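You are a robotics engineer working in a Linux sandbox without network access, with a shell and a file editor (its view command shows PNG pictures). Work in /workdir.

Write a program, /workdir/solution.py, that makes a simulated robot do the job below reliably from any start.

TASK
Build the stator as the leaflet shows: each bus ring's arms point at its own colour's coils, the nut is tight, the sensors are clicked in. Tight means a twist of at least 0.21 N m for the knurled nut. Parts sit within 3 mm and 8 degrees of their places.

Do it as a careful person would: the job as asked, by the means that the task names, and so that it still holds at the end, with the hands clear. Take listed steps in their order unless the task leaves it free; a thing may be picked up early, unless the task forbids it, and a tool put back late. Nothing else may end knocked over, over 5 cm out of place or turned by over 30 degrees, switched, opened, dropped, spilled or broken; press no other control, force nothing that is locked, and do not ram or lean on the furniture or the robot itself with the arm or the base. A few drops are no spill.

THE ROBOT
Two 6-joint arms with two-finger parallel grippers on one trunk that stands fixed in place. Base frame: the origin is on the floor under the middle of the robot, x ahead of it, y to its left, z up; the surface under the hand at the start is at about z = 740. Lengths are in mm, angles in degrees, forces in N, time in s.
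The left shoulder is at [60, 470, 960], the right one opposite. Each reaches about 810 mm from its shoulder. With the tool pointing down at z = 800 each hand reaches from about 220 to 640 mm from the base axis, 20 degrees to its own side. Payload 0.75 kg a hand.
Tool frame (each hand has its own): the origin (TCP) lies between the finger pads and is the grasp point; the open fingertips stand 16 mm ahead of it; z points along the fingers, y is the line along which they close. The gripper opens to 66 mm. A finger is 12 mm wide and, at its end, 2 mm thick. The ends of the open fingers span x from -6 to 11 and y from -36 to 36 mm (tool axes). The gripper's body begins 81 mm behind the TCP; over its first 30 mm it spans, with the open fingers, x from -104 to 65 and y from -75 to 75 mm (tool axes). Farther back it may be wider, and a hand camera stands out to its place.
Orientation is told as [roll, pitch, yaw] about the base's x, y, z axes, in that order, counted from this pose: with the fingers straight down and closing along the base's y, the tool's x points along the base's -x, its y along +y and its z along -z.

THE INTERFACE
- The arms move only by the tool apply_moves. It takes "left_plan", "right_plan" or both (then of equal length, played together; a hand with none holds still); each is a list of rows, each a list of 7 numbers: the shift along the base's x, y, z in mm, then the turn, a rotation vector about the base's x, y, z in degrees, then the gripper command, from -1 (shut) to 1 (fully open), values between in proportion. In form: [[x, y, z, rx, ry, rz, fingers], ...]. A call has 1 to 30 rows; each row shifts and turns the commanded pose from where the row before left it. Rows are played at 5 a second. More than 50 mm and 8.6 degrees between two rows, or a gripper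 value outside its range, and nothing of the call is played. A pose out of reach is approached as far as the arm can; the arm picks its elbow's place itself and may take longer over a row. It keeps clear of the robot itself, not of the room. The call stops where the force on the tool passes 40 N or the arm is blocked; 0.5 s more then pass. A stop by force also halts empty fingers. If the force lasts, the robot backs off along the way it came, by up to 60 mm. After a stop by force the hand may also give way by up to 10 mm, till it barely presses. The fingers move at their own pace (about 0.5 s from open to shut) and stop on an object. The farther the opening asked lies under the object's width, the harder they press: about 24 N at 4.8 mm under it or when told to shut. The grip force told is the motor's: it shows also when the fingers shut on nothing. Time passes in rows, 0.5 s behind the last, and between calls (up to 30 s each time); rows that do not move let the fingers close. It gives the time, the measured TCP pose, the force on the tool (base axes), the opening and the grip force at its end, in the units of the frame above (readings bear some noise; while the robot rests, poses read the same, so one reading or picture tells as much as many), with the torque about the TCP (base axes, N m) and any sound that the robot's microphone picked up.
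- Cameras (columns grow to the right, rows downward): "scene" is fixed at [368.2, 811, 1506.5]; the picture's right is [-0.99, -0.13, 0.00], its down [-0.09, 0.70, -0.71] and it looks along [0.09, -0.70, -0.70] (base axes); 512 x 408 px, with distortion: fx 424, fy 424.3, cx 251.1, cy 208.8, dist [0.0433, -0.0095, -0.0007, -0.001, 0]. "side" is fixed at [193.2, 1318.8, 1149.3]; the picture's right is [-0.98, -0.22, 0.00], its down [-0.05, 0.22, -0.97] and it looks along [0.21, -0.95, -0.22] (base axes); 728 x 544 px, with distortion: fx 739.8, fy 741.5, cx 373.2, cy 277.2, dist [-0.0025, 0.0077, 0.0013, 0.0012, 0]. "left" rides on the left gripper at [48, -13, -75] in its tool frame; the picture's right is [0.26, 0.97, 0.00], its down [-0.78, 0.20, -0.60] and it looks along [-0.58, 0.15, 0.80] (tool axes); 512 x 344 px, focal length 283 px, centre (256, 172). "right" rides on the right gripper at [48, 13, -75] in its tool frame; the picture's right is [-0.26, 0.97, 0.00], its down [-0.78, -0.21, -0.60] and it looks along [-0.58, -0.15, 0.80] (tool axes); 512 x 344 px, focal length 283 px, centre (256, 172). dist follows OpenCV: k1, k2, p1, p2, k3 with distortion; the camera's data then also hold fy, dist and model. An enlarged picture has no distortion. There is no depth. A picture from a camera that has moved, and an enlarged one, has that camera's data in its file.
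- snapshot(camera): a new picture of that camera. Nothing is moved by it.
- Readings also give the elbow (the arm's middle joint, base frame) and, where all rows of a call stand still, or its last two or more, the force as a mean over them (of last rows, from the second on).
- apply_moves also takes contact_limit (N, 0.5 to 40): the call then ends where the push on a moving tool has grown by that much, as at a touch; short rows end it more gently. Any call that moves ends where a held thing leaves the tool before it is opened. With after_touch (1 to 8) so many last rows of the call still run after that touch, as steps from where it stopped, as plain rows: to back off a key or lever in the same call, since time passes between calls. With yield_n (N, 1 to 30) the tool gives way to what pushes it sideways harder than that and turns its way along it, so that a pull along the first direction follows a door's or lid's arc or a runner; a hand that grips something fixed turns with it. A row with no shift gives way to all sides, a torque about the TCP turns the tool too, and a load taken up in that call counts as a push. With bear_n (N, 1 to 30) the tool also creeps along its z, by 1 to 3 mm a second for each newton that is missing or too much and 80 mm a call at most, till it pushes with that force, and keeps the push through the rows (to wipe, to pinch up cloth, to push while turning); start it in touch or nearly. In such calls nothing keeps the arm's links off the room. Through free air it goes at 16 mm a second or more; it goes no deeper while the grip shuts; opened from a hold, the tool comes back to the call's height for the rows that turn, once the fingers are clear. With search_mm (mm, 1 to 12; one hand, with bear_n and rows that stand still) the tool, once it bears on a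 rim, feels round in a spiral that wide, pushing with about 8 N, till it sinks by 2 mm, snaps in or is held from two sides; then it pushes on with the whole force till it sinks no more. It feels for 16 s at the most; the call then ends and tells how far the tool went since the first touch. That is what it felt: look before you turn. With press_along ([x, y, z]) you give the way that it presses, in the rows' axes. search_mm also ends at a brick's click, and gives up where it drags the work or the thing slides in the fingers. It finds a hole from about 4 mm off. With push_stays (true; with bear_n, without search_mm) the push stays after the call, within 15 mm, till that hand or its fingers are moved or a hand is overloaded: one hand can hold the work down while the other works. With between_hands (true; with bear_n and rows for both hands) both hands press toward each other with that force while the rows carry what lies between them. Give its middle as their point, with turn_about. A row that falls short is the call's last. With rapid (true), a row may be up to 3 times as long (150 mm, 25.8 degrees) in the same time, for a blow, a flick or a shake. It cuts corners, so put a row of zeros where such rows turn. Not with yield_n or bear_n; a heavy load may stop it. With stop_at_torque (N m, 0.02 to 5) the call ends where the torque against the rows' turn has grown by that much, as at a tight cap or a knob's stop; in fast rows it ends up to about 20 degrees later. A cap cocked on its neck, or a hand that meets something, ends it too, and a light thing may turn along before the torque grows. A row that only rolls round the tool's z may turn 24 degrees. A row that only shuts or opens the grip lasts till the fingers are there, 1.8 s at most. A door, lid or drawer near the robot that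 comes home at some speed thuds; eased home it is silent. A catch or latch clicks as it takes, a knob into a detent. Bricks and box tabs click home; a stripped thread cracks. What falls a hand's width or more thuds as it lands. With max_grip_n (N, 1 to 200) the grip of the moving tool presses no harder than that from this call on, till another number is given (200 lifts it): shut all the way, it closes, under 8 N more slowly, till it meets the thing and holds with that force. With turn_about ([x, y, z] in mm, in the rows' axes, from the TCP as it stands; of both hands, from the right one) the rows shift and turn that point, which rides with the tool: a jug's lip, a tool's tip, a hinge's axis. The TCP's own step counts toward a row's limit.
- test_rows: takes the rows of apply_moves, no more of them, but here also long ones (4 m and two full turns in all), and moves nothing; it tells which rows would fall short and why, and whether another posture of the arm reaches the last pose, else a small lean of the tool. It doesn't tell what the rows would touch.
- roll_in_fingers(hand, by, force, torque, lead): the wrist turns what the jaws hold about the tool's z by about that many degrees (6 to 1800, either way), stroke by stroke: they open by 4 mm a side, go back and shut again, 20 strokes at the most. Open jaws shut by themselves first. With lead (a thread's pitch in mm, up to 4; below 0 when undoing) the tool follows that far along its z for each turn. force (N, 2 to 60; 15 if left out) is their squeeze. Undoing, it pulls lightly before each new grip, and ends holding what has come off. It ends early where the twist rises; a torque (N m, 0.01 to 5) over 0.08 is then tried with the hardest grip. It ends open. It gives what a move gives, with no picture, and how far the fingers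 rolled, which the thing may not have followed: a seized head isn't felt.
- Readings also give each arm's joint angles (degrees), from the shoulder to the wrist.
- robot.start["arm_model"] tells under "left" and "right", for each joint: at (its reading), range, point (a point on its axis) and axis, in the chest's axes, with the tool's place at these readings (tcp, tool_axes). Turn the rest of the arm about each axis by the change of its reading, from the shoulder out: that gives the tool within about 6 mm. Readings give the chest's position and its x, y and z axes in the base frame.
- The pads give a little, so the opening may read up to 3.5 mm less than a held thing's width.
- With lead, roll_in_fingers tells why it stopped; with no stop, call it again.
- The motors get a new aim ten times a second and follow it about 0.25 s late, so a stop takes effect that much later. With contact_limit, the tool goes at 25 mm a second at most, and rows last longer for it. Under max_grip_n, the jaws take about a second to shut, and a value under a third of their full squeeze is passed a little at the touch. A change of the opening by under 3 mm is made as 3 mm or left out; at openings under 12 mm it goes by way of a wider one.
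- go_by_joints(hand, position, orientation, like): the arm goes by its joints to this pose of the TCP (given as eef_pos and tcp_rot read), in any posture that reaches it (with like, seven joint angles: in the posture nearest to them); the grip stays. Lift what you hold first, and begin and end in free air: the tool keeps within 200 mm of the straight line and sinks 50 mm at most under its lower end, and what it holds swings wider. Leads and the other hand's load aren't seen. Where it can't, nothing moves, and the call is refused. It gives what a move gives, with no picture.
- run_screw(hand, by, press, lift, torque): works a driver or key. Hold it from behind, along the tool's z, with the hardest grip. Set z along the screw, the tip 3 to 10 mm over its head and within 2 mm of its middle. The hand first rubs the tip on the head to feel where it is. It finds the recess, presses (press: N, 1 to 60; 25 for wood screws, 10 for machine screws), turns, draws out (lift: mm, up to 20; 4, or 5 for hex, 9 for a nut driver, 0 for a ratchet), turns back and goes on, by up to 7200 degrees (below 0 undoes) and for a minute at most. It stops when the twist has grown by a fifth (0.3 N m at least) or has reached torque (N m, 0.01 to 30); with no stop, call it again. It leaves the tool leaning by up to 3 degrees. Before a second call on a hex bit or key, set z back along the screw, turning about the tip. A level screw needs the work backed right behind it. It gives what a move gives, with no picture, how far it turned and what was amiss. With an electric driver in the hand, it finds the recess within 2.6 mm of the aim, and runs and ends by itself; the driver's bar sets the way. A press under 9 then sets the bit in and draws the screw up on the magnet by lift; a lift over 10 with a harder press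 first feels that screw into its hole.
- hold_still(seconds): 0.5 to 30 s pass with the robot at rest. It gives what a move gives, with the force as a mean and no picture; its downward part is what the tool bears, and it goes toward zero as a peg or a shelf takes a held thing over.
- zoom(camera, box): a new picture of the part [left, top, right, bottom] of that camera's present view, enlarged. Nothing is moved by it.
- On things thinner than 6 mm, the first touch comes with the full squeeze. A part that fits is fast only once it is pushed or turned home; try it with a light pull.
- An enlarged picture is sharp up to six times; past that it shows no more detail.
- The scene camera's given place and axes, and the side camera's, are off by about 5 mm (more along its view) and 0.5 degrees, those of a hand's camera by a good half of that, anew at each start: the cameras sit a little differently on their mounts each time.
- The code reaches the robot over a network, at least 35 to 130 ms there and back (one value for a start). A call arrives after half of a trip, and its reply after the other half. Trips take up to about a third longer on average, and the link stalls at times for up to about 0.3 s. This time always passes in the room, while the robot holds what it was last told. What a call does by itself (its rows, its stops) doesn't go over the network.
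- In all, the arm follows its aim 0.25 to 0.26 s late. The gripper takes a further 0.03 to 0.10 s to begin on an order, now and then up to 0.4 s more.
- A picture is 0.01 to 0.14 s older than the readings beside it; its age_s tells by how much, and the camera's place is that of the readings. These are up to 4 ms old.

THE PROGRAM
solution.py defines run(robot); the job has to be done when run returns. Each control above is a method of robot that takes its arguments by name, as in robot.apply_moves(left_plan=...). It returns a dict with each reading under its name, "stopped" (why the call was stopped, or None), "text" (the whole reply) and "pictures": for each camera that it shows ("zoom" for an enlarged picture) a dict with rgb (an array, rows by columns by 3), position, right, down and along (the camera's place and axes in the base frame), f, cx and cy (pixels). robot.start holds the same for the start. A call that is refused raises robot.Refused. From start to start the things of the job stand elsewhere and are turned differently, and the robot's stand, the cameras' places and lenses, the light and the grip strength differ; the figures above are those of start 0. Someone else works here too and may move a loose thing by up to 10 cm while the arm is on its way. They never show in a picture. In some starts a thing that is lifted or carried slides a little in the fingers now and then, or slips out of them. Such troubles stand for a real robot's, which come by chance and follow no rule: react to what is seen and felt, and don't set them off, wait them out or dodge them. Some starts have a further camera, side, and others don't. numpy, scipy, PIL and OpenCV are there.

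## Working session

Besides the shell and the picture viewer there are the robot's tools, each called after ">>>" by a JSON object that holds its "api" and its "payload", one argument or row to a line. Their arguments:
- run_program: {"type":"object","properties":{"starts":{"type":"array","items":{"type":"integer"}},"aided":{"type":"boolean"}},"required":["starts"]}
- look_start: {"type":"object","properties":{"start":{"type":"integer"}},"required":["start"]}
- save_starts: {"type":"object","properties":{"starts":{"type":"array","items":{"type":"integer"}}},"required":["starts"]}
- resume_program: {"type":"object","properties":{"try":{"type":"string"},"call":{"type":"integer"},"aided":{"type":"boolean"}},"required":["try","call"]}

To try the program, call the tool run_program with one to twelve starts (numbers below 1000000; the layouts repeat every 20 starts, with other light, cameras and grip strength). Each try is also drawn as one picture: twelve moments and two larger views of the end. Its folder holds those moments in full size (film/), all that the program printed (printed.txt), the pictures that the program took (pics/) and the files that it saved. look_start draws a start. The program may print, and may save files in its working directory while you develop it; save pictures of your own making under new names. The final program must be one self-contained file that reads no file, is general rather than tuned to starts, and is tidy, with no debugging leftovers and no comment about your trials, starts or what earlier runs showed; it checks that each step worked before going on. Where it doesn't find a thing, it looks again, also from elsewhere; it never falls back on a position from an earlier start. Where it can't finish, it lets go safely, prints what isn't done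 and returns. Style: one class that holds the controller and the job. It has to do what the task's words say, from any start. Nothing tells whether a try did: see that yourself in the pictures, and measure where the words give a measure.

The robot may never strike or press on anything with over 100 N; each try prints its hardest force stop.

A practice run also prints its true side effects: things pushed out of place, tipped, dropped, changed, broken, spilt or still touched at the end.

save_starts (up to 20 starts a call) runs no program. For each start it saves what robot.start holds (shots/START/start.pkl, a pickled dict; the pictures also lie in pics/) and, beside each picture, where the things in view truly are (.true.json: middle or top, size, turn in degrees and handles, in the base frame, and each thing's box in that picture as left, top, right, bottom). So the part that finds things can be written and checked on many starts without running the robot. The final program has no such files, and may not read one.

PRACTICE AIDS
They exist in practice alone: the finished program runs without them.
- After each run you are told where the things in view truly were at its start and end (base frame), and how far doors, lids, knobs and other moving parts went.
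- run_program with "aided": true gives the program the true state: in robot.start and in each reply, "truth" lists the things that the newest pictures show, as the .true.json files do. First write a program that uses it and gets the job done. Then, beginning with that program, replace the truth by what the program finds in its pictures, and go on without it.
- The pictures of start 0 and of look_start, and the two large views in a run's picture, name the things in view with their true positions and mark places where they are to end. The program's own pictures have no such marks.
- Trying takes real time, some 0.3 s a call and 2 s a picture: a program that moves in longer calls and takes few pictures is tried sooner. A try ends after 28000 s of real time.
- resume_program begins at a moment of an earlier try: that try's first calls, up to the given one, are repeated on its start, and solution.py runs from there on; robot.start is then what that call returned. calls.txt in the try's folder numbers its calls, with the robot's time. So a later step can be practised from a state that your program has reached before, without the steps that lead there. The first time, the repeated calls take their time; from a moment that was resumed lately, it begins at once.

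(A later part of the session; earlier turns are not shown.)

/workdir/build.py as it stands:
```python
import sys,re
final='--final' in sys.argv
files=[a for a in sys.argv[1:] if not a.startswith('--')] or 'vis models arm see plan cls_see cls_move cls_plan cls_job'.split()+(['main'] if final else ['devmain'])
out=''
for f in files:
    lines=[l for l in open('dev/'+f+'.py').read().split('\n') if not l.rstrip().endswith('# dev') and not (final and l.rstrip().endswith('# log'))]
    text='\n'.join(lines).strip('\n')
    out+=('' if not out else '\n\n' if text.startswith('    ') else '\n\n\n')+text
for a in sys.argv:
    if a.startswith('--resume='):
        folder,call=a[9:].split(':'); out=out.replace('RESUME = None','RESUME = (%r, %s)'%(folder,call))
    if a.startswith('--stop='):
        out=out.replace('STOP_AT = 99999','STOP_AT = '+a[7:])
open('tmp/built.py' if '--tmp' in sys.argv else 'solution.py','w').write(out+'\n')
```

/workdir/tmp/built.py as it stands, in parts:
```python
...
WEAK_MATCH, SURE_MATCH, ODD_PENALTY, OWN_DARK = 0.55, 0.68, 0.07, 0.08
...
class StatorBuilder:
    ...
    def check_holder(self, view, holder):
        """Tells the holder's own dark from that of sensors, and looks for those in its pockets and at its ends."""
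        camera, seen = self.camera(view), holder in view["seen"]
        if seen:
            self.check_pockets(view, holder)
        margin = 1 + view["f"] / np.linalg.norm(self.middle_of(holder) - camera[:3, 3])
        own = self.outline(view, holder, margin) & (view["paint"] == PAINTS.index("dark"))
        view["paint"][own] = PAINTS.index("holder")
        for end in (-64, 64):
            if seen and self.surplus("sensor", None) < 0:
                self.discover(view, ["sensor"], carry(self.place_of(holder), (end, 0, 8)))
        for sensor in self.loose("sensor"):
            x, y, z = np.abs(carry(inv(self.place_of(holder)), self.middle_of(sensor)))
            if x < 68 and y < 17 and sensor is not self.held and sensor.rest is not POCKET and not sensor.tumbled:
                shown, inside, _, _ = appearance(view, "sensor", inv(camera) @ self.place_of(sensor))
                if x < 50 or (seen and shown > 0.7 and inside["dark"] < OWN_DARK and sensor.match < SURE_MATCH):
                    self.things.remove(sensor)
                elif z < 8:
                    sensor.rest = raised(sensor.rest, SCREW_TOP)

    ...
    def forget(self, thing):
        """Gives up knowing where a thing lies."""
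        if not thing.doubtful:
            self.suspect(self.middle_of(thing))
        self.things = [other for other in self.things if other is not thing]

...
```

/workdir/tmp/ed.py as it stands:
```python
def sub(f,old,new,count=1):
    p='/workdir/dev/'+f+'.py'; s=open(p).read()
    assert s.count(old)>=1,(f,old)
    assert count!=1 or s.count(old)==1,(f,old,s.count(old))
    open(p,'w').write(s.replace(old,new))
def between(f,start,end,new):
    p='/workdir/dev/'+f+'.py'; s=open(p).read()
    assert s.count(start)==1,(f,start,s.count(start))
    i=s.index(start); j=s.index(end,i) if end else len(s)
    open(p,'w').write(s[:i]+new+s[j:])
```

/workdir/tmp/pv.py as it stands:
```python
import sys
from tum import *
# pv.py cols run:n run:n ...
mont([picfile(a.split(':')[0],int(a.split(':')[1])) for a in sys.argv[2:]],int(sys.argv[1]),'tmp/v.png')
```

```bash
cd /workdir; grep "sensor\|holder\|pocket" tmp/rs_035_start109.txt | sed 's/missing.*//' | cut -c1-120; echo; grep "sensor\|holder\|pocket" tmp/rs_038_start147.txt | sed 's/missing.*//' | cut -c1-120
```

```text
   0.0     discover 1 [245.  29.] holder dark 0.46
   0.0     discover 1 [ 564. -155.] sensor dark 0.47
   0.0     discover 1 [ 628. -197.] sensor dark 0.31
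   0.0   view 1 left tip [306.8  41.3 942.4] seen 8 
   0.0   view 2 left tip [427.4 259.4 938.4] seen 4 
   0.0     pocket 3 -36 0.92 {'other': 0.15, 'dark': 0.85}
   0.0     pocket 3 0 1.00 {'dark': 1.0}
   0.0     pocket 3 36 1.00 {'dark': 1.0}
   0.0   view 3 left tip [306.3  38.8 941. ] seen 11 
   0.0   view 4 left tip [539.8 346.1 937. ] seen 6 
   0.0     discover 5 [ 564. -200.] holder dark 0.84
   0.0     pocket 5 -36 0.91 {'dark': 1.0}
   0.0     pocket 5 0 0.92 {'dark': 0.96}
   0.0     pocket 5 36 0.88 {'mat': 0.12, 'dark': 0.88}
   0.0     discover 5 [ 633. -199.] sensor dark 0.80
   0.0     discover 5 [ 694. -276.] sensor dark 0.86
   0.0     discover 5 [ 725. -185.] sensor dark 0.94
   0.0     pocket 6 -36 0.70 {'mat': 1.0}
   0.0     pocket 6 0 0.70 {'mat': 1.0}
   0.0     pocket 6 36 0.69 {'mat': 1.0}
   0.0     discover 6 [ 241. -173.] holder dark 0.45

   0.0     discover 1 [236.  34.] holder dark 0.34
   0.0   view 1 left tip [307.8  48.4 943.1] seen 6 
   0.0   view 2 left tip [421.9 259.8 941.5] seen 8 
   0.0   view 3 left tip [302.4  45.7 942.6] seen 9 
   0.0   view 4 left tip [530.7 344.7 942.3] seen 4 
   0.0     discover 5 [ 560. -262.] holder dark 0.76
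   0.0     pocket 5 -36 0.89 {'other': 0.49, 'pale': 0.28, 'dark': 0.21}
   0.0     pocket 5 0 0.90 {'mat': 0.06, 'dark': 0.94}
   0.0     pocket 5 36 0.90 {'other': 0.44, 'pale': 0.27, 'dark': 0.29}
   0.0   view 5 right tip [ 424.  -263.3  939.6] seen 9 
   0.0     pocket 6 0 0.68 {'mat': 1.0}
   0.0     discover 6 [ 613. -216.] sensor dark 0.49
   0.0     pocket 8 0 0.93 {'dark': 1.0}
   0.0     discover 8 [ 600. -218.] sensor dark 0.51
```

```bash
cd /workdir; grep "HOP sensor" runs/038_start147/out.txt | cut -c1-150; python3 tmp/pv.py 2 038_start147:6 038_start147:8 035_start109:5 035_start109:1
```

```text
1051.9 HOP sensor#19 [ 561. -224.  743.] right cost 1.20 grasp 5 15.8 29.8 tilt 0 -> (array([320., -40., 740.]), 'up 1.0')
1082.9 HOP sensor#19 [319. -40. 740.] left cost 0.00 grasp 5 15.8 29.8 tilt 0 -> ('seat', array([112., -40.,  13.]))
1105.3 HOP sensor#23 [ 245. -117.  745.] right cost 4.06 grasp 84 33.9 47.9 tilt 20 -> (array([ 303., -120.,  745.]), 'up 0.0')
1133.1 HOP sensor#25 [ 581. -213.  745.] right cost 3.28 grasp 48 15.8 29.8 tilt 10 -> (array([ 535., -148.,  745.]), 'up 0.0')
1171.0 HOP sensor#25 [ 534. -149.  745.] right cost 2.12 grasp 52 15.8 29.8 tilt 30 -> (array([320., -40., 740.]), 'up 1.0')
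1196.1 HOP sensor#25 [321. -39. 740.] left cost 0.00 grasp 16 15.8 29.8 tilt 0 -> ('seat', array([112.,   0.,  13.]))
1222.0 HOP sensor#18 [ 560. -296.  743.] right cost 1.23 grasp 16 15.8 29.8 tilt 0 -> (array([320., -40., 740.]), 'up 1.0')
1245.7 HOP sensor#18 [320. -43. 740.] left cost 0.00 grasp 5 15.8 29.8 tilt 0 -> ('seat', array([112.,  40.,  13.]))
```

View /workdir/tmp/v.png

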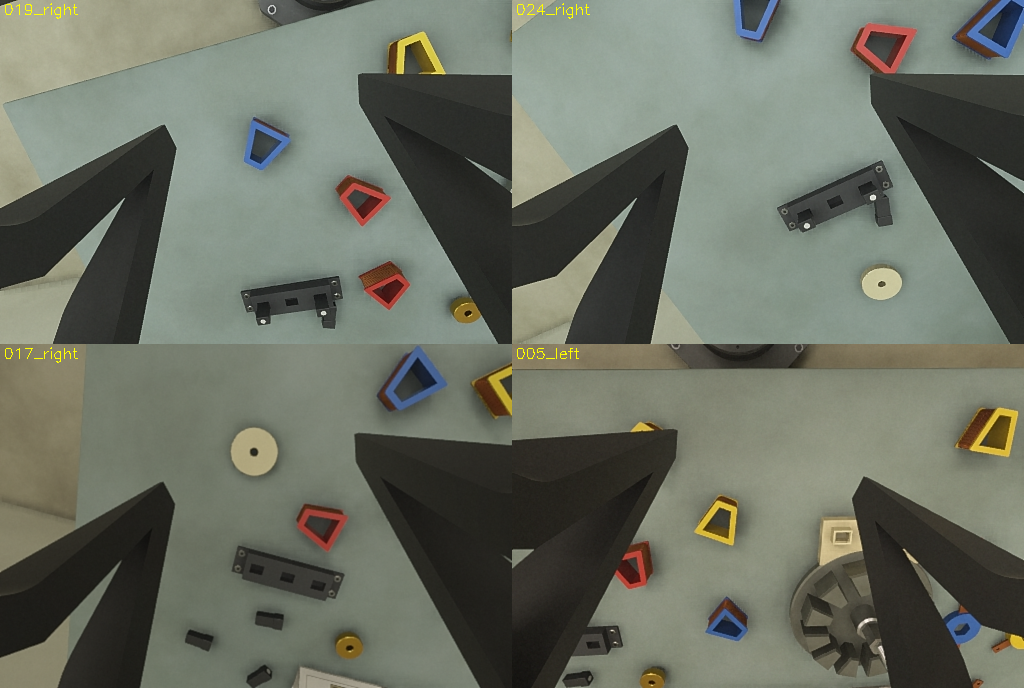

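```bash
cd /workdir/tmp; cat > e55.py <<'E'
from ed import *
sub('cls_see','''                if x < 50 or (seen and shown > 0.7 and inside["dark"] < OWN_DARK and sensor.match < SURE_MATCH):
                    self.things.remove(sensor)''','''                if x < 50 or (seen and shown > 0.7 and inside["dark"] < OWN_DARK):
                    self.forget(sensor)''')
E
python3 e55.py; cd ..; python3 build.py --tmp; python3 tmp/resurvey.py 035_start109 038_start133 037_start117 | cut -c1-250; python3 build.py --final --tmp && awk 'length>120' tmp/built.py; python3 tmp/lint.py; python3 build.py --tmp; python3 build.py
```

```text
035_start109 views 9 / 9 missing [] 13s | new: [] | gone: []
038_start133 views 9 / 12 missing [] 10s | new: [('sensor', None, [577.0, -56.0, 749.0], 0.91, 80), ('sensor', None, [533.0, -179.0, 745.0], 0.53, 100)] | gone: [('sensor', None, [343.0, 571.0, 741.0]), ('sensor', None, [459.0, 577.0, 773.0])]
037_start117 views 10 / 12 missing [] 18s | new: [('sensor', None, [573.0, -163.0, 749.0], 0.92, 104)] | gone: [('sensor', None, [490.0, 500.0, 735.0])]
unused top ['run']
unused methods ['__init__']
attrs never read set()
unused local chart {'votes'}
no docstring ['__init__', 'place_of', 'add_thing', 'check_stator']
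```

>>> {"api": "run_program", "payload": {
  "starts": [173,193,177,167,149,136,138,139,140,141,142,143]
}}

```text
start 173: the program ran to its end; ended at 1206 s after 640 calls; force stops 0; side effects: none; picture: runs/039_start173/film.png
truly, at the start (base frame, mm): stator back iron middle [465.0, 240.0, 789.0], turned -88.0 degrees; red coil middle [467.0, 380.0, 752.0], turned -167.0 degrees; red coil middle [502.0, 6.0, 752.0], turned -20.0 degrees; yellow coil middle [396.0, 387.0, 752.0], turned 0.0 degrees; yellow coil middle [418.0, 3.0, 752.0], turned -56.0 degrees; blue coil middle [448.0, 593.0, 752.0], turned 30.0 degrees; blue coil middle [313.0, 3.0, 752.0], turned 113.0 degrees; red coil middle [374.0, 461.0, 752.0], turned 144.0 degrees; red coil middle [487.0, -64.0, 752.0], turned -90.0 degrees; yellow coil middle [481.0, 474.0, 752.0], turned -159.0 degrees; yellow coil middle [339.0, 79.0, 752.0], turned -126.0 degrees; blue coil middle [325.0, 572.0, 752.0], turned 67.0 degrees; blue coil middle [460.0, 99.0, 752.0], turned -129.0 degrees; red bus ring middle [577.0, 509.0, 744.0], turned -39.0 degrees; yellow bus ring middle [587.0, 687.0, 744.0], turned 167.0 degrees; blue bus ring middle [585.0, 384.0, 744.0], turned -88.0 degrees
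truly, at the end (base frame, mm): stator back iron middle [465.0, 240.0, 789.0], turned -88.0 degrees; red coil middle [421.0, 256.0, 766.0], turned 77.0 degrees; red coil middle [545.0, 226.0, 766.0], turned -103.0 degrees; yellow coil middle [526.0, 287.0, 766.0], turned -43.0 degrees; yellow coil middle [468.0, 179.0, 766.0], turned 167.0 degrees; blue coil middle [529.0, 197.0, 766.0], turned -133.0 degrees; blue coil middle [437.0, 285.0, 766.0], turned 47.0 degrees; red coil middle [421.0, 223.0, 766.0], turned 107.0 degrees; red coil middle [543.0, 259.0, 766.0], turned -73.0 degrees; yellow coil middle [439.0, 195.0, 766.0], turned 137.0 degrees; yellow coil middle [498.0, 303.0, 766.0], turned -13.0 degrees; blue coil middle [465.0, 301.0, 766.0], turned 16.0 degrees; blue coil middle [500.0, 180.0, 766.0], turned -163.0 degrees; red bus ring middle [483.0, 241.0, 787.0], turned 90.0 degrees; yellow bus ring middle [483.0, 241.0, 796.0], turned -31.0 degrees; blue bus ring middle [483.0, 241.0, 805.0], turned -152.0 degrees
The stator is built.
END seated 20 pics 101 cpu 371

start 193: the program ran to its end; ended at 1248 s after 701 calls; force stops 0; side effects: none; picture: runs/039_start193/film.png
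truly, at the start (base frame, mm): stator back iron middle [465.0, 240.0, 789.0], turned -88.0 degrees; red coil middle [467.0, 380.0, 752.0], turned -167.0 degrees; red coil middle [502.0, 6.0, 752.0], turned -20.0 degrees; yellow coil middle [396.0, 387.0, 752.0], turned 0.0 degrees; yellow coil middle [418.0, 3.0, 752.0], turned -56.0 degrees; blue coil middle [448.0, 593.0, 752.0], turned 30.0 degrees; blue coil middle [313.0, 3.0, 752.0], turned 113.0 degrees; red coil middle [374.0, 461.0, 752.0], turned 144.0 degrees; red coil middle [487.0, -64.0, 752.0], turned -90.0 degrees; yellow coil middle [481.0, 474.0, 752.0], turned -159.0 degrees; yellow coil middle [339.0, 79.0, 752.0], turned -126.0 degrees; blue coil middle [325.0, 572.0, 752.0], turned 67.0 degrees; blue coil middle [460.0, 99.0, 752.0], turned -129.0 degrees; red bus ring middle [577.0, 509.0, 744.0], turned -39.0 degrees; yellow bus ring middle [587.0, 687.0, 744.0], turned 167.0 degrees; blue bus ring middle [585.0, 384.0, 744.0], turned -88.0 degrees
truly, at the end (base frame, mm): stator back iron middle [465.0, 240.0, 789.0], turned -88.0 degrees; red coil middle [421.0, 255.0, 766.0], turned 77.0 degrees; red coil middle [544.0, 227.0, 766.0], turned -103.0 degrees; yellow coil middle [526.0, 287.0, 766.0], turned -43.0 degrees; yellow coil middle [468.0, 179.0, 766.0], turned 166.0 degrees; blue coil middle [436.0, 284.0, 766.0], turned 47.0 degrees; blue coil middle [464.0, 302.0, 766.0], turned 16.0 degrees; red coil middle [421.0, 223.0, 766.0], turned 107.0 degrees; red coil middle [543.0, 259.0, 766.0], turned -73.0 degrees; yellow coil middle [439.0, 195.0, 766.0], turned 136.0 degrees; yellow coil middle [497.0, 302.0, 766.0], turned -13.0 degrees; blue coil middle [528.0, 197.0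, 766.0], turned -133.0 degrees; blue coil middle [500.0, 180.0, 766.0], turned -163.0 degrees; red bus ring middle [482.0, 241.0, 787.0], turned 90.0 degrees; yellow bus ring middle [483.0, 241.0, 796.0], turned -31.0 degrees; blue bus ring middle [483.0, 241.0, 805.0], turned -152.0 degrees
 945.2   TROUBLE the part has shifted in the fingers
The stator is built.
END seated 20 pics 106 cpu 399

start 177: the program ran to its end; ended at 1296 s after 706 calls; force stops 0; side effects: none; picture: runs/039_start177/film.png
truly, at the start (base frame, mm): stator back iron middle [462.0, 235.0, 789.0], turned -93.0 degrees; red coil middle [443.0, 404.0, 752.0], turned -72.0 degrees; red coil middle [457.0, 0.0, 752.0], turned 76.0 degrees; yellow coil middle [300.0, 374.0, 752.0], turned 133.0 degrees; yellow coil middle [303.0, -3.0, 752.0], turned -79.0 degrees; blue coil middle [463.0, 672.0, 752.0], turned 146.0 degrees; blue coil middle [433.0, -170.0, 752.0], turned 56.0 degrees; red coil middle [324.0, 488.0, 752.0], turned -139.0 degrees; red coil middle [433.0, -71.0, 752.0], turned -116.0 degrees; yellow coil middle [474.0, 498.0, 752.0], turned 80.0 degrees; yellow coil middle [386.0, 63.0, 752.0], turned -109.0 degrees; blue coil middle [435.0, 565.0, 752.0], turned -6.0 degrees; blue coil middle [511.0, 69.0, 752.0], turned 106.0 degrees; red bus ring middle [583.0, 489.0, 744.0], turned 65.0 degrees; yellow bus ring middle [610.0, 623.0, 744.0], turned 134.0 degrees; blue bus ring middle [594.0, 385.0, 744.0], turned 93.0 degrees
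truly, at the end (base frame, mm): stator back iron middle [462.0, 235.0, 789.0], turned -93.0 degrees; red coil middle [420.0, 253.0, 766.0], turned 72.0 degrees; red coil middle [540.0, 215.0, 766.0], turned -108.0 degrees; yellow coil middle [432.0, 192.0, 766.0], turned 132.0 degrees; yellow coil middle [460.0, 174.0, 766.0], turned 162.0 degrees; blue coil middle [522.0, 187.0, 766.0], turned -138.0 degrees; blue coil middle [437.0, 281.0, 766.0], turned 42.0 degrees; red coil middle [417.0, 221.0, 766.0], turned 102.0 degrees; red coil middle [541.0, 248.0, 766.0], turned -78.0 degrees; yellow coil middle [498.0, 294.0, 766.0], turned -18.0 degrees; yellow coil middle [526.0, 277.0, 766.0], turned -48.0 degrees; blue coil middle [493.0, 173.0, 766.0], turned -168.0 degrees; blue coil middle [466.0, 297.0, 766.0], turned 12.0 degrees; red bus ring middle [479.0, 234.0, 787.0], turned 85.0 degrees; yellow bus ring middle [480.0, 234.0, 796.0], turned -36.0 degrees; blue bus ring middle [480.0, 234.0, 805.0], turned 23.0 degrees
The stator is built.
END seated 20 pics 108 cpu 383

start 167: the program ran to its end; ended at 1232 s after 802 calls; force stops 0; side effects: none; picture: runs/039_start167/film.png
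truly, at the start (base frame, mm): stator back iron middle [466.0, 78.0, 789.0], turned -89.0 degrees; red coil middle [442.0, 226.0, 752.0], turned 43.0 degrees; red coil middle [552.0, -143.0, 752.0], turned -144.0 degrees; yellow coil middle [353.0, 228.0, 752.0], turned -101.0 degrees; yellow coil middle [308.0, -100.0, 752.0], turned -82.0 degrees; blue coil middle [510.0, 440.0, 752.0], turned -58.0 degrees; blue coil middle [355.0, -250.0, 752.0], turned 50.0 degrees; red coil middle [336.0, 380.0, 752.0], turned -178.0 degrees; red coil middle [433.0, -162.0, 752.0], turned -50.0 degrees; yellow coil middle [435.0, 316.0, 752.0], turned 126.0 degrees; yellow coil middle [297.0, 11.0, 752.0], turned 67.0 degrees; blue coil middle [422.0, 516.0, 752.0], turned 94.0 degrees; blue coil middle [464.0, -67.0, 752.0], turned -144.0 degrees; red bus ring middle [607.0, 347.0, 744.0], turned -111.0 degrees; yellow bus ring middle [552.0, 540.0, 744.0], turned 90.0 degrees; blue bus ring middle [560.0, 240.0, 744.0], turned 57.0 degrees
truly, at the end (base frame, mm): stator back iron middle [388.0, 107.0, 789.0], turned -89.0 degrees; red coil middle [344.0, 123.0, 766.0], turned 76.0 degrees; red coil middle [466.0, 125.0, 766.0], turned -74.0 degrees; yellow coil middle [361.0, 62.0, 766.0], turned 136.0 degrees; yellow coil middle [450.0, 152.0, 766.0], turned -44.0 degrees; blue coil middle [423.0, 46.0, 766.0], turned -164.0 degrees; blue coil middle [360.0, 152.0, 766.0], turned 46.0 degrees; red coil middle [345.0, 89.0, 766.0], turned 106.0 degrees; red coil middle [467.0, 91.0, 766.0], turned -104.0 degrees; yellow coil middle [390.0, 45.0, 766.0], turned 166.0 degrees; yellow coil middle [421.0, 169.0, 766.0], turned -14.0 degrees; blue coil middle [451.0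, 63.0, 766.0], turned -134.0 degrees; blue coil middle [388.0, 168.0, 766.0], turned 16.0 degrees; red bus ring middle [406.0, 107.0, 787.0], turned -91.0 degrees; yellow bus ring middle [406.0, 107.0, 796.0], turned -32.0 degrees; blue bus ring middle [406.0, 107.0, 805.0], turned 27.0 degrees
The stator is built.
END seated 20 pics 109 cpu 196

start 149: the program ran to its end; ended at 1385 s after 759 calls; force stops 0; side effects: none; picture: runs/039_start149/film.png
truly, at the start (base frame, mm): stator back iron middle [511.0, 166.0, 789.0], turned -91.0 degrees; red coil middle [456.0, 305.0, 752.0], turned -71.0 degrees; red coil middle [449.0, -106.0, 752.0], turned 104.0 degrees; yellow coil middle [307.0, 273.0, 752.0], turned -100.0 degrees; yellow coil middle [317.0, -72.0, 752.0], turned -124.0 degrees; blue coil middle [536.0, 584.0, 752.0], turned 23.0 degrees; blue coil middle [340.0, -160.0, 752.0], turned 58.0 degrees; red coil middle [327.0, 367.0, 752.0], turned 174.0 degrees; red coil middle [487.0, -196.0, 752.0], turned -10.0 degrees; yellow coil middle [469.0, 433.0, 752.0], turned -97.0 degrees; yellow coil middle [393.0, -4.0, 752.0], turned -113.0 degrees; blue coil middle [400.0, 458.0, 752.0], turned 101.0 degrees; blue coil middle [533.0, -3.0, 752.0], turned 142.0 degrees; red bus ring middle [720.0, 348.0, 744.0], turned 67.0 degrees; yellow bus ring middle [584.0, 411.0, 744.0], turned -142.0 degrees; blue bus ring middle [568.0, 310.0, 744.0], turned -87.0 degrees
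truly, at the end (base frame, mm): stator back iron middle [437.0, 154.0, 789.0], turned -95.0 degrees; red coil middle [396.0, 175.0, 766.0], turned 70.0 degrees; red coil middle [515.0, 131.0, 766.0], turned -110.0 degrees; yellow coil middle [433.0, 93.0, 766.0], turned 160.0 degrees; yellow coil middle [477.0, 212.0, 766.0], turned -20.0 degrees; blue coil middle [495.0, 104.0, 766.0], turned -140.0 degrees; blue coil middle [415.0, 201.0, 766.0], turned 40.0 degrees; red coil middle [392.0, 142.0, 766.0], turned 100.0 degrees; red coil middle [517.0, 164.0, 766.0], turned -80.0 degrees; yellow coil middle [503.0, 193.0, 766.0], turned -50.0 degrees; yellow coil middle [406.0, 112.0, 766.0], turned 130.0 degrees; blue coil middle [466.0, 90.0, 766.0], turned -170.0 degrees; blue coil middle [445.0, 215.0, 766.0], turned 10.0 degrees; red bus ring middle [455.0, 152.0, 787.0], turned 83.0 degrees; yellow bus ring middle [455.0, 152.0, 796.0], turned -38.0 degrees; blue bus ring middle [455.0, 152.0, 805.0], turned -159.0 degrees
The stator is built.
END seated 20 pics 114 cpu 372

start 136: the program ran to its end; ended at 1185 s after 707 calls; force stops 0; side effects: none; picture: runs/039_start136/film.png
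truly, at the start (base frame, mm): stator back iron middle [484.0, 225.0, 789.0], turned -80.0 degrees; red coil middle [448.0, 388.0, 752.0], turned -79.0 degrees; red coil middle [574.0, 26.0, 752.0], turned 120.0 degrees; yellow coil middle [350.0, 417.0, 752.0], turned -79.0 degrees; yellow coil middle [350.0, -13.0, 752.0], turned -115.0 degrees; blue coil middle [472.0, 571.0, 752.0], turned 0.0 degrees; blue coil middle [306.0, -99.0, 752.0], turned 121.0 degrees; red coil middle [369.0, 491.0, 752.0], turned -98.0 degrees; red coil middle [429.0, -64.0, 752.0], turned -92.0 degrees; yellow coil middle [451.0, 455.0, 752.0], turned 81.0 degrees; yellow coil middle [375.0, 61.0, 752.0], turned -68.0 degrees; blue coil middle [307.0, 593.0, 752.0], turned 61.0 degrees; blue coil middle [482.0, 39.0, 752.0], turned -112.0 degrees; red bus ring middle [575.0, 515.0, 744.0], turned 105.0 degrees; yellow bus ring middle [658.0, 634.0, 744.0], turned 79.0 degrees; blue bus ring middle [547.0, 395.0, 744.0], turned 96.0 degrees
truly, at the end (base frame, mm): stator back iron middle [484.0, 225.0, 789.0], turned -80.0 degrees; red coil middle [439.0, 234.0, 766.0], turned 85.0 degrees; red coil middle [565.0, 223.0, 766.0], turned -95.0 degrees; yellow coil middle [508.0, 292.0, 766.0], turned -5.0 degrees; yellow coil middle [465.0, 177.0, 766.0], turned 145.0 degrees; blue coil middle [554.0, 191.0, 766.0], turned -125.0 degrees; blue coil middle [451.0, 265.0, 766.0], turned 55.0 degrees; red coil middle [444.0, 202.0, 766.0], turned 115.0 degrees; red coil middle [559.0, 255.0, 766.0], turned -65.0 degrees; yellow coil middle [538.0, 280.0, 766.0], turned -35.0 degrees; yellow coil middle [496.0, 165.0, 766.0], turned 175.0 degrees; blue coil middle [528.0, 171.0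, 766.0], turned -155.0 degrees; blue coil middle [475.0, 286.0, 766.0], turned 25.0 degrees; red bus ring middle [502.0, 228.0, 787.0], turned -82.0 degrees; yellow bus ring middle [502.0, 228.0, 796.0], turned -23.0 degrees; blue bus ring middle [502.0, 228.0, 805.0], turned 36.0 degrees
The stator is built.
END seated 20 pics 104 cpu 254

start 138: the program ran to its end; ended at 1293 s after 735 calls; force stops 0; side effects: none; picture: runs/039_start138/film.png
truly, at the start (base frame, mm): stator back iron middle [514.0, 238.0, 789.0], turned -91.0 degrees; red coil middle [447.0, 412.0, 752.0], turned 180.0 degrees; red coil middle [527.0, -4.0, 752.0], turned -165.0 degrees; yellow coil middle [300.0, 371.0, 752.0], turned 1.0 degrees; yellow coil middle [341.0, 4.0, 752.0], turned 93.0 degrees; blue coil middle [494.0, 614.0, 752.0], turned -134.0 degrees; blue coil middle [364.0, -123.0, 752.0], turned -132.0 degrees; red coil middle [336.0, 465.0, 752.0], turned -99.0 degrees; red coil middle [457.0, -81.0, 752.0], turned 44.0 degrees; yellow coil middle [412.0, 520.0, 752.0], turned 62.0 degrees; yellow coil middle [309.0, 132.0, 752.0], turned -61.0 degrees; blue coil middle [395.0, 622.0, 752.0], turned 8.0 degrees; blue coil middle [487.0, 77.0, 752.0], turned -58.0 degrees; red bus ring middle [693.0, 475.0, 744.0], turned -83.0 degrees; yellow bus ring middle [541.0, 521.0, 744.0], turned -114.0 degrees; blue bus ring middle [567.0, 409.0, 744.0], turned -115.0 degrees
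truly, at the end (base frame, mm): stator back iron middle [480.0, 268.0, 789.0], turned -87.0 degrees; red coil middle [437.0, 249.0, 766.0], turned 108.0 degrees; red coil middle [560.0, 256.0, 766.0], turned -102.0 degrees; yellow coil middle [541.0, 316.0, 766.0], turned -43.0 degrees; yellow coil middle [456.0, 222.0, 766.0], turned 138.0 degrees; blue coil middle [518.0, 209.0, 766.0], turned -162.0 degrees; blue coil middle [451.0, 311.0, 766.0], turned 48.0 degrees; red coil middle [436.0, 282.0, 766.0], turned 78.0 degrees; red coil middle [558.0, 289.0, 766.0], turned -72.0 degrees; yellow coil middle [484.0, 207.0, 766.0], turned 168.0 degrees; yellow coil middle [511.0, 330.0, 766.0], turned -12.0 degrees; blue coil middle [546.0, 226.0, 766.0], turned -132.0 degrees; blue coil middle [478.0, 329.0, 766.0], turned 18.0 degrees; red bus ring middle [498.0, 269.0, 787.0], turned -89.0 degrees; yellow bus ring middle [498.0, 269.0, 796.0], turned -30.0 degrees; blue bus ring middle [498.0, 269.0, 805.0], turned 29.0 degrees
The stator is built.
END seated 20 pics 105 cpu 331

start 139: the program ran to its end; ended at 1341 s after 810 calls; force stops 0; side effects: none; picture: runs/039_start139/film.png
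truly, at the start (base frame, mm): stator back iron middle [480.0, 90.0, 789.0], turned -90.0 degrees; red coil middle [440.0, 225.0, 752.0], turned -81.0 degrees; red coil middle [554.0, -72.0, 752.0], turned -158.0 degrees; yellow coil middle [308.0, 200.0, 752.0], turned -81.0 degrees; yellow coil middle [349.0, -219.0, 752.0], turned -150.0 degrees; blue coil middle [452.0, 468.0, 752.0], turned 40.0 degrees; blue coil middle [355.0, -310.0, 752.0], turned -131.0 degrees; red coil middle [446.0, 389.0, 752.0], turned -85.0 degrees; red coil middle [387.0, -129.0, 752.0], turned -11.0 degrees; yellow coil middle [434.0, 309.0, 752.0], turned 156.0 degrees; yellow coil middle [307.0, -4.0, 752.0], turned 120.0 degrees; blue coil middle [356.0, 375.0, 752.0], turned 126.0 degrees; blue coil middle [473.0, -121.0, 752.0], turned -102.0 degrees; red bus ring middle [652.0, 360.0, 744.0], turned 102.0 degrees; yellow bus ring middle [551.0, 526.0, 744.0], turned -17.0 degrees; blue bus ring middle [544.0, 280.0, 744.0], turned 91.0 degrees
truly, at the end (base frame, mm): stator back iron middle [414.0, 157.0, 789.0], turned -85.0 degrees; red coil middle [369.0, 170.0, 766.0], turned 80.0 degrees; red coil middle [491.0, 180.0, 766.0], turned -70.0 degrees; yellow coil middle [420.0, 97.0, 766.0], turned 170.0 degrees; yellow coil middle [473.0, 207.0, 766.0], turned -40.0 degrees; blue coil middle [453.0, 99.0, 766.0], turned -160.0 degrees; blue coil middle [383.0, 200.0, 766.0], turned 50.0 degrees; red coil middle [494.0, 148.0, 766.0], turned -100.0 degrees; red coil middle [372.0, 137.0, 766.0], turned 110.0 degrees; yellow coil middle [390.0, 111.0, 766.0], turned 140.0 degrees; yellow coil middle [443.0, 221.0, 766.0], turned -10.0 degrees; blue coil middle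 [480.0, 118.0, 766.0], turned -130.0 degrees; blue coil middle [411.0, 218.0, 766.0], turned 20.0 degrees; red bus ring middle [431.0, 159.0, 787.0], turned -87.0 degrees; yellow bus ring middle [432.0, 159.0, 796.0], turned 152.0 degrees; blue bus ring middle [432.0, 159.0, 805.0], turned 31.0 degrees
 117.3   TROUBLE stopped in row 1 (left hand): the held thing left the tool; the commanded pose is now the mea
The stator is built.
END seated 20 pics 117 cpu 300

start 140: the program ran to its end; ended at 1289 s after 782 calls; force stops 0; side effects: none; picture: runs/039_start140/film.png
truly, at the start (base frame, mm): stator back iron middle [528.0, 38.0, 789.0], turned -98.0 degrees; red coil middle [425.0, 252.0, 752.0], turned 91.0 degrees; red coil middle [458.0, -210.0, 752.0], turned 95.0 degrees; yellow coil middle [307.0, 183.0, 752.0], turned 138.0 degrees; yellow coil middle [379.0, -202.0, 752.0], turned -89.0 degrees; blue coil middle [528.0, 401.0, 752.0], turned -104.0 degrees; blue coil middle [369.0, -303.0, 752.0], turned 118.0 degrees; red coil middle [318.0, 298.0, 752.0], turned -95.0 degrees; red coil middle [445.0, -297.0, 752.0], turned -19.0 degrees; yellow coil middle [404.0, 340.0, 752.0], turned 170.0 degrees; yellow coil middle [353.0, -75.0, 752.0], turned -173.0 degrees; blue coil middle [428.0, 421.0, 752.0], turned -152.0 degrees; blue coil middle [489.0, -135.0, 752.0], turned 18.0 degrees; red bus ring middle [582.0, 296.0, 744.0], turned -109.0 degrees; yellow bus ring middle [656.0, 436.0, 744.0], turned -163.0 degrees; blue bus ring middle [528.0, 196.0, 744.0], turned 92.0 degrees
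truly, at the end (base frame, mm): stator back iron middle [407.0, 99.0, 789.0], turned -97.0 degrees; red coil middle [366.0, 121.0, 766.0], turned 68.0 degrees; red coil middle [488.0, 105.0, 766.0], turned -82.0 degrees; yellow coil middle [401.0, 37.0, 766.0], turned 158.0 degrees; yellow coil middle [449.0, 155.0, 766.0], turned -22.0 degrees; blue coil middle [433.0, 34.0, 766.0], turned -172.0 degrees; blue coil middle [463.0, 46.0, 766.0], turned -142.0 degrees; red coil middle [361.0, 88.0, 766.0], turned 98.0 degrees; red coil middle [483.0, 73.0, 766.0], turned -112.0 degrees; yellow coil middle [374.0, 58.0, 766.0], turned 128.0 degrees; yellow coil middle [475.0, 135.0, 766.0], turned -52.0 degrees; blue coil middle [417.0, 159.0, 766.0], turned 8.0 degrees; blue coil middle [386.0, 147.0, 766.0], turned 38.0 degrees; red bus ring middle [425.0, 96.0, 787.0], turned -100.0 degrees; yellow bus ring middle [425.0, 96.0, 796.0], turned -40.0 degrees; blue bus ring middle [425.0, 96.0, 805.0], turned -161.0 degrees
The stator is built.
END seated 20 pics 110 cpu 258

start 141: the program ran to its end; ended at 1334 s after 734 calls; force stops 0; side effects: none; picture: runs/039_start141/film.png
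truly, at the start (base frame, mm): stator back iron middle [430.0, 140.0, 789.0], turned -90.0 degrees; red coil middle [451.0, 305.0, 752.0], turned 176.0 degrees; red coil middle [413.0, -99.0, 752.0], turned 67.0 degrees; yellow coil middle [353.0, 330.0, 752.0], turned 83.0 degrees; yellow coil middle [290.0, -96.0, 752.0], turned -22.0 degrees; blue coil middle [435.0, 495.0, 752.0], turned 55.0 degrees; blue coil middle [324.0, -268.0, 752.0], turned 161.0 degrees; red coil middle [287.0, 402.0, 752.0], turned -139.0 degrees; red coil middle [348.0, -172.0, 752.0], turned -104.0 degrees; yellow coil middle [424.0, 402.0, 752.0], turned -88.0 degrees; yellow coil middle [277.0, 31.0, 752.0], turned 10.0 degrees; blue coil middle [383.0, 575.0, 752.0], turned 112.0 degrees; blue coil middle [483.0, -19.0, 752.0], turned 64.0 degrees; red bus ring middle [626.0, 419.0, 744.0], turned 120.0 degrees; yellow bus ring middle [661.0, 561.0, 744.0], turned 168.0 degrees; blue bus ring middle [566.0, 303.0, 744.0], turned -176.0 degrees
truly, at the end (base frame, mm): stator back iron middle [430.0, 140.0, 789.0], turned -90.0 degrees; red coil middle [386.0, 157.0, 766.0], turned 75.0 degrees; red coil middle [387.0, 124.0, 766.0], turned 105.0 degrees; yellow coil middle [464.0, 202.0, 766.0], turned -15.0 degrees; yellow coil middle [403.0, 96.0, 766.0], turned 135.0 degrees; blue coil middle [464.0, 79.0, 766.0], turned -166.0 degrees; blue coil middle [403.0, 185.0, 766.0], turned 45.0 degrees; red coil middle [509.0, 124.0, 766.0], turned -105.0 degrees; red coil middle [509.0, 157.0, 766.0], turned -75.0 degrees; yellow coil middle [492.0, 185.0, 766.0], turned -45.0 degrees; yellow coil middle [431.0, 79.0, 766.0], turned 165.0 degrees; blue coil middle [493.0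, 95.0, 766.0], turned -135.0 degrees; blue coil middle [432.0, 201.0, 766.0], turned 15.0 degrees; red bus ring middle [448.0, 140.0, 787.0], turned -92.0 degrees; yellow bus ring middle [448.0, 140.0, 796.0], turned -33.0 degrees; blue bus ring middle [448.0, 140.0, 805.0], turned 26.0 degrees
The stator is built.
END seated 20 pics 112 cpu 331

start 142: the program ran to its end; ended at 1260 s after 743 calls; force stops 0; side effects: none; picture: runs/039_start142/film.png
truly, at the start (base frame, mm): stator back iron middle [475.0, 161.0, 789.0], turned 93.0 degrees; red coil middle [427.0, 356.0, 752.0], turned 48.0 degrees; red coil middle [516.0, 3.0, 752.0], turned -77.0 degrees; yellow coil middle [320.0, 246.0, 752.0], turned -91.0 degrees; yellow coil middle [313.0, -72.0, 752.0], turned -88.0 degrees; blue coil middle [402.0, 527.0, 752.0], turned -113.0 degrees; blue coil middle [283.0, -175.0, 752.0], turned 86.0 degrees; red coil middle [333.0, 383.0, 752.0], turned -62.0 degrees; red coil middle [416.0, -51.0, 752.0], turned -87.0 degrees; yellow coil middle [417.0, 443.0, 752.0], turned 80.0 degrees; yellow coil middle [311.0, -1.0, 752.0], turned -83.0 degrees; blue coil middle [325.0, 568.0, 752.0], turned 164.0 degrees; blue coil middle [420.0, 16.0, 752.0], turned -89.0 degrees; red bus ring middle [549.0, 463.0, 744.0], turned -71.0 degrees; yellow bus ring middle [497.0, 619.0, 744.0], turned 15.0 degrees; blue bus ring middle [545.0, 364.0, 744.0], turned -104.0 degrees
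truly, at the end (base frame, mm): stator back iron middle [429.0, 199.0, 789.0], turned 91.0 degrees; red coil middle [472.0, 184.0, 766.0], turned -104.0 degrees; red coil middle [349.0, 214.0, 766.0], turned 76.0 degrees; yellow coil middle [367.0, 153.0, 766.0], turned 136.0 degrees; yellow coil middle [395.0, 137.0, 766.0], turned 166.0 degrees; blue coil middle [364.0, 243.0, 766.0], turned 46.0 degrees; blue coil middle [457.0, 155.0, 766.0], turned -134.0 degrees; red coil middle [471.0, 217.0, 766.0], turned -74.0 degrees; red coil middle [350.0, 181.0, 766.0], turned 107.0 degrees; yellow coil middle [426.0, 261.0, 766.0], turned -14.0 degrees; yellow coil middle [454.0, 245.0, 766.0], turned -44.0 degrees; blue coil middle [427.0, 138.0, 766.0], turned -164.0 degrees; blue coil middle [393.0, 260.0, 766.0], turned 16.0 degrees; red bus ring middle [410.0, 199.0, 787.0], turned -90.0 degrees; yellow bus ring middle [411.0, 199.0, 796.0], turned -31.0 degrees; blue bus ring middle [411.0, 199.0, 805.0], turned -151.0 degrees
 515.3   TROUBLE the coil does not go on
The stator is built.
END seated 20 pics 112 cpu 235

start 143: the program ran to its end; ended at 1177 s after 738 calls; force stops 0; side effects: none; picture: runs/039_start143/film.png
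truly, at the start (base frame, mm): stator back iron middle [455.0, 136.0, 789.0], turned -92.0 degrees; red coil middle [464.0, 307.0, 752.0], turned -72.0 degrees; red coil middle [552.0, -3.0, 752.0], turned 76.0 degrees; yellow coil middle [298.0, 305.0, 752.0], turned -99.0 degrees; yellow coil middle [455.0, -121.0, 752.0], turned -64.0 degrees; blue coil middle [471.0, 465.0, 752.0], turned -111.0 degrees; blue coil middle [362.0, -262.0, 752.0], turned 28.0 degrees; red coil middle [373.0, 418.0, 752.0], turned -63.0 degrees; red coil middle [360.0, -120.0, 752.0], turned -105.0 degrees; yellow coil middle [444.0, 384.0, 752.0], turned 110.0 degrees; yellow coil middle [379.0, -18.0, 752.0], turned -88.0 degrees; blue coil middle [477.0, 550.0, 752.0], turned -152.0 degrees; blue coil middle [450.0, -38.0, 752.0], turned -70.0 degrees; red bus ring middle [576.0, 417.0, 744.0], turned -79.0 degrees; yellow bus ring middle [649.0, 546.0, 744.0], turned -113.0 degrees; blue bus ring middle [592.0, 287.0, 744.0], turned -108.0 degrees
truly, at the end (base frame, mm): stator back iron middle [433.0, 158.0, 789.0], turned -88.0 degrees; red coil middle [389.0, 174.0, 766.0], turned 77.0 degrees; red coil middle [390.0, 141.0, 766.0], turned 107.0 degrees; yellow coil middle [436.0, 97.0, 766.0], turned 167.0 degrees; yellow coil middle [465.0, 221.0, 766.0], turned -13.0 degrees; blue coil middle [469.0, 98.0, 766.0], turned -163.0 degrees; blue coil middle [405.0, 203.0, 766.0], turned 47.0 degrees; red coil middle [513.0, 145.0, 766.0], turned -103.0 degrees; red coil middle [512.0, 177.0, 766.0], turned -73.0 degrees; yellow coil middle [494.0, 205.0, 766.0], turned -43.0 degrees; yellow coil middle [407.0, 113.0, 766.0], turned 137.0 degrees; blue coil middle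 [497.0, 115.0, 766.0], turned -132.0 degrees; blue coil middle [433.0, 220.0, 766.0], turned 17.0 degrees; red bus ring middle [451.0, 159.0, 787.0], turned 90.0 degrees; yellow bus ring middle [451.0, 159.0, 796.0], turned -31.0 degrees; blue bus ring middle [451.0, 159.0, 805.0], turned -152.0 degrees
 512.3   TROUBLE stopped in row 7 (left hand): the held thing left the tool; the commanded pose is now the mea
 587.8   TROUBLE stopped in row 7 (left hand): the held thing left the tool; the commanded pose is now the mea
The stator is built.
END seated 20 pics 109 cpu 207
```

```bash
cd /workdir; grep -B34 -A12 "does not go on" runs/039_start142/out.txt | grep -v "view\| call" | cut -c1-140; grep -B6 -A6 "has shifted" runs/039_start193/out.txt | cut -c1-150
```

```text
 435.9     shut left blue coil#21 42 41.0 [-1.7  1.1 -0.1  0.  -0.2 -0.3]
 442.8     grip 52 blue coil#21 0.70 178 [-1.4  5.5  8.8 17.9  2.5  0.6]
 442.8     sight 52 stator#0 0.68 1420 [-0.   0.   0.2  0.   0.1  0.1] 1
 448.1     aligned blue coil#21 [ 6.   3.6  1.  -0.2 -0.5  0.9]
 449.3     press 38.8 5 0 1.9 [ 5.8  3.4  1.9 -0.2 -0.4  1.1] [5.2, -0.7, 12.4]
 452.0     press 38.8 5 1.5 1.7 [ 5.5  3.4  1.7 -0.1 -0.6  0.8] [16.0, -8.4, -1.0]
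 454.9     press 38.8 5 2.5 1.2 [ 5.4  3.4  1.2 -0.2 -0.5  0.6] [15.5, -9.9, -1.1]
 459.2     press 38.8 5 3.5 0.9 [ 5.3  3.3  0.9 -0.1 -0.4  0.5] [16.1, -7.5, -0.5]
 460.4     grip 53 blue coil#21 0.71 179 [-1.3 -0.2  1.4  0.7  2.8  0.4]
 460.4     sight 53 stator#0 0.69 1629 [-0.7 -0.4  0.2  0.   0.1 -0.1] 1
 465.2     aligned blue coil#21 [-2.7 -4.9  8.5 -0.6  0.4  0.6]
 466.6     press 38.8 5 0 13.7 [-2.3 -5.3 13.8 -0.8  0.3  0.5] [-7.2, 5.5, 28.3]
 469.7     press 38.8 5 1.5 13.8 [-1.2 -6.8 13.9 -1.1 -0.5  0.2] [9.1, -6.1, 10.3]
 473.0     press 38.8 5 2.5 13.8 [-0.9 -6.8 13.8 -1.  -0.6  0.2] [8.2, -6.0, 10.9]
 477.5     press 38.8 5 3.5 13.7 [-0.4 -6.9 13.7 -1.  -0.8  0.2] [8.5, -5.9, 10.5]
 478.5     grip 54 blue coil#21 0.77 183 [-0.8 -0.3  2.4  0.4  2.3  0.4]
 478.5     sight 54 stator#0 0.68 1525 [ 0.1  0.3  0.1  0.  -0.   0.1] 1
 483.3     aligned blue coil#21 [-2.1 -4.8  9.9 -0.3  0.5  0.9]
 484.7     press 38.8 5 0 15.3 [-1.3 -5.8 15.3 -0.6  0.3  1.2] [-1.3, 2.0, 30.9]
 487.8     press 38.8 5 1.5 15.4 [ 0.4 -7.5 15.5 -1.2 -0.8  0.2] [7.8, -5.9, 11.7]
 491.1     press 38.8 5 2.5 15.5 [ 0.7 -7.7 15.5 -1.3 -0.7  0. ] [7.9, -7.4, 11.7]
 495.8     press 38.8 5 3.5 15.4 [ 0.6 -7.5 15.5 -1.3 -1.   0.2] [8.0, -6.6, 12.5]
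 496.8     grip 55 blue coil#21 0.75 185 [-0.2  0.   0.8  0.3  1.2  0.3]
 496.8     sight 55 stator#0 0.68 1440 [ 0.4  0.1  0.   0.  -0.  -0. ] 1
 501.6     aligned blue coil#21 [-2.3 -4.5  9.6 -0.4  0.6  1.1]
 503.1     press 38.8 5 0 14.6 [-1.8 -5.5 14.6 -0.6  0.3  1.3] [-7.7, 7.0, 29.4]
 506.3     press 38.8 5 1.5 14.3 [-0.6 -7.5 14.3 -1.1 -0.6  0.2] [6.1, -5.2, 12.3]
 509.6     press 38.8 5 2.5 14.1 [-0.1 -8.2 14.2 -1.1 -0.7  0.1] [8.0, -6.9, 11.2]
 514.3     press 38.8 5 3.5 14.0 [-0.8 -6.9 14.  -0.8 -0.5  0.2] [4.8, -3.7, 13.9]
 515.3   TROUBLE the coil does not go on
 524.8     grip 56 blue coil#21 0.49 161 [-0.8  0.5  3.6  5.   0.5  1.4]
 529.2     down blue coil#21 1 [ 2.9 -7.1 15.7 -1.9 -1.1  0.1]
 541.2     discover 57 [433.  39.] coil blue 0.89
 541.2 HOP blue coil#24 [424.  35. 740.] left cost 0.00 grasp 5 42 56 tilt 0 -> ('seat', array([ 16., -61.,  14.]))
 545.4     sight 58 stator#0 0.70 342 [-0.2  0.3  0.1  0.   0.1 -0.1] 1
 545.4     sight 58 blue coil#24 0.78 216 [-0.   0.3  0.1 -0.5  0.1 -0.1] 1
 550.2     shut left blue coil#24 42 41.0 [ 1.4 -0.4  1.1 -0.   0.3 -0.2]
 931.6   view 87 right tip [ 550.9 -184.5  784.2] seen 1 missing []
 931.6     discover 87 [ 550. -184.] sensor dark 0.49 sensor dark 0.56 tumbled [ 534. -183.  748.] up [-0.4  0.9  0.2]
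 939.7     shut right sensor#20 33.9 32.9 [ 1.1  0.7  0.5 -0.1  0.   0. ]
 945.2     grip 88 sensor#20 0.66 80 [ -9.8   3.9   0.6  -0.8   0.4 -21.6]
 945.2     pocket 88 -36 0.60 {'mat': 1.0}
 945.2   view 88 right tip [ 479.2 -180.   768.4] seen 2 missing []
 945.2   TROUBLE the part has shifted in the fingers
 946.8 call 584
 951.5     grip 89 sensor#20 0.70 68 [-0.5 -0.1  0.5  0.1  0.9 -1.4]
 951.5   view 89 right tip [ 497.1 -238.5  756.9] seen 1 missing []
 954.4     down sensor#20 1 [ 2.7  2.1 12.8  0.7 -0.4  0.2]
 961.0     discover 90 [ 503. -232.] sensor dark 0.64
 961.0     pocket 90 -36 0.78 {'mat': 0.66, 'dark': 0.34}
```

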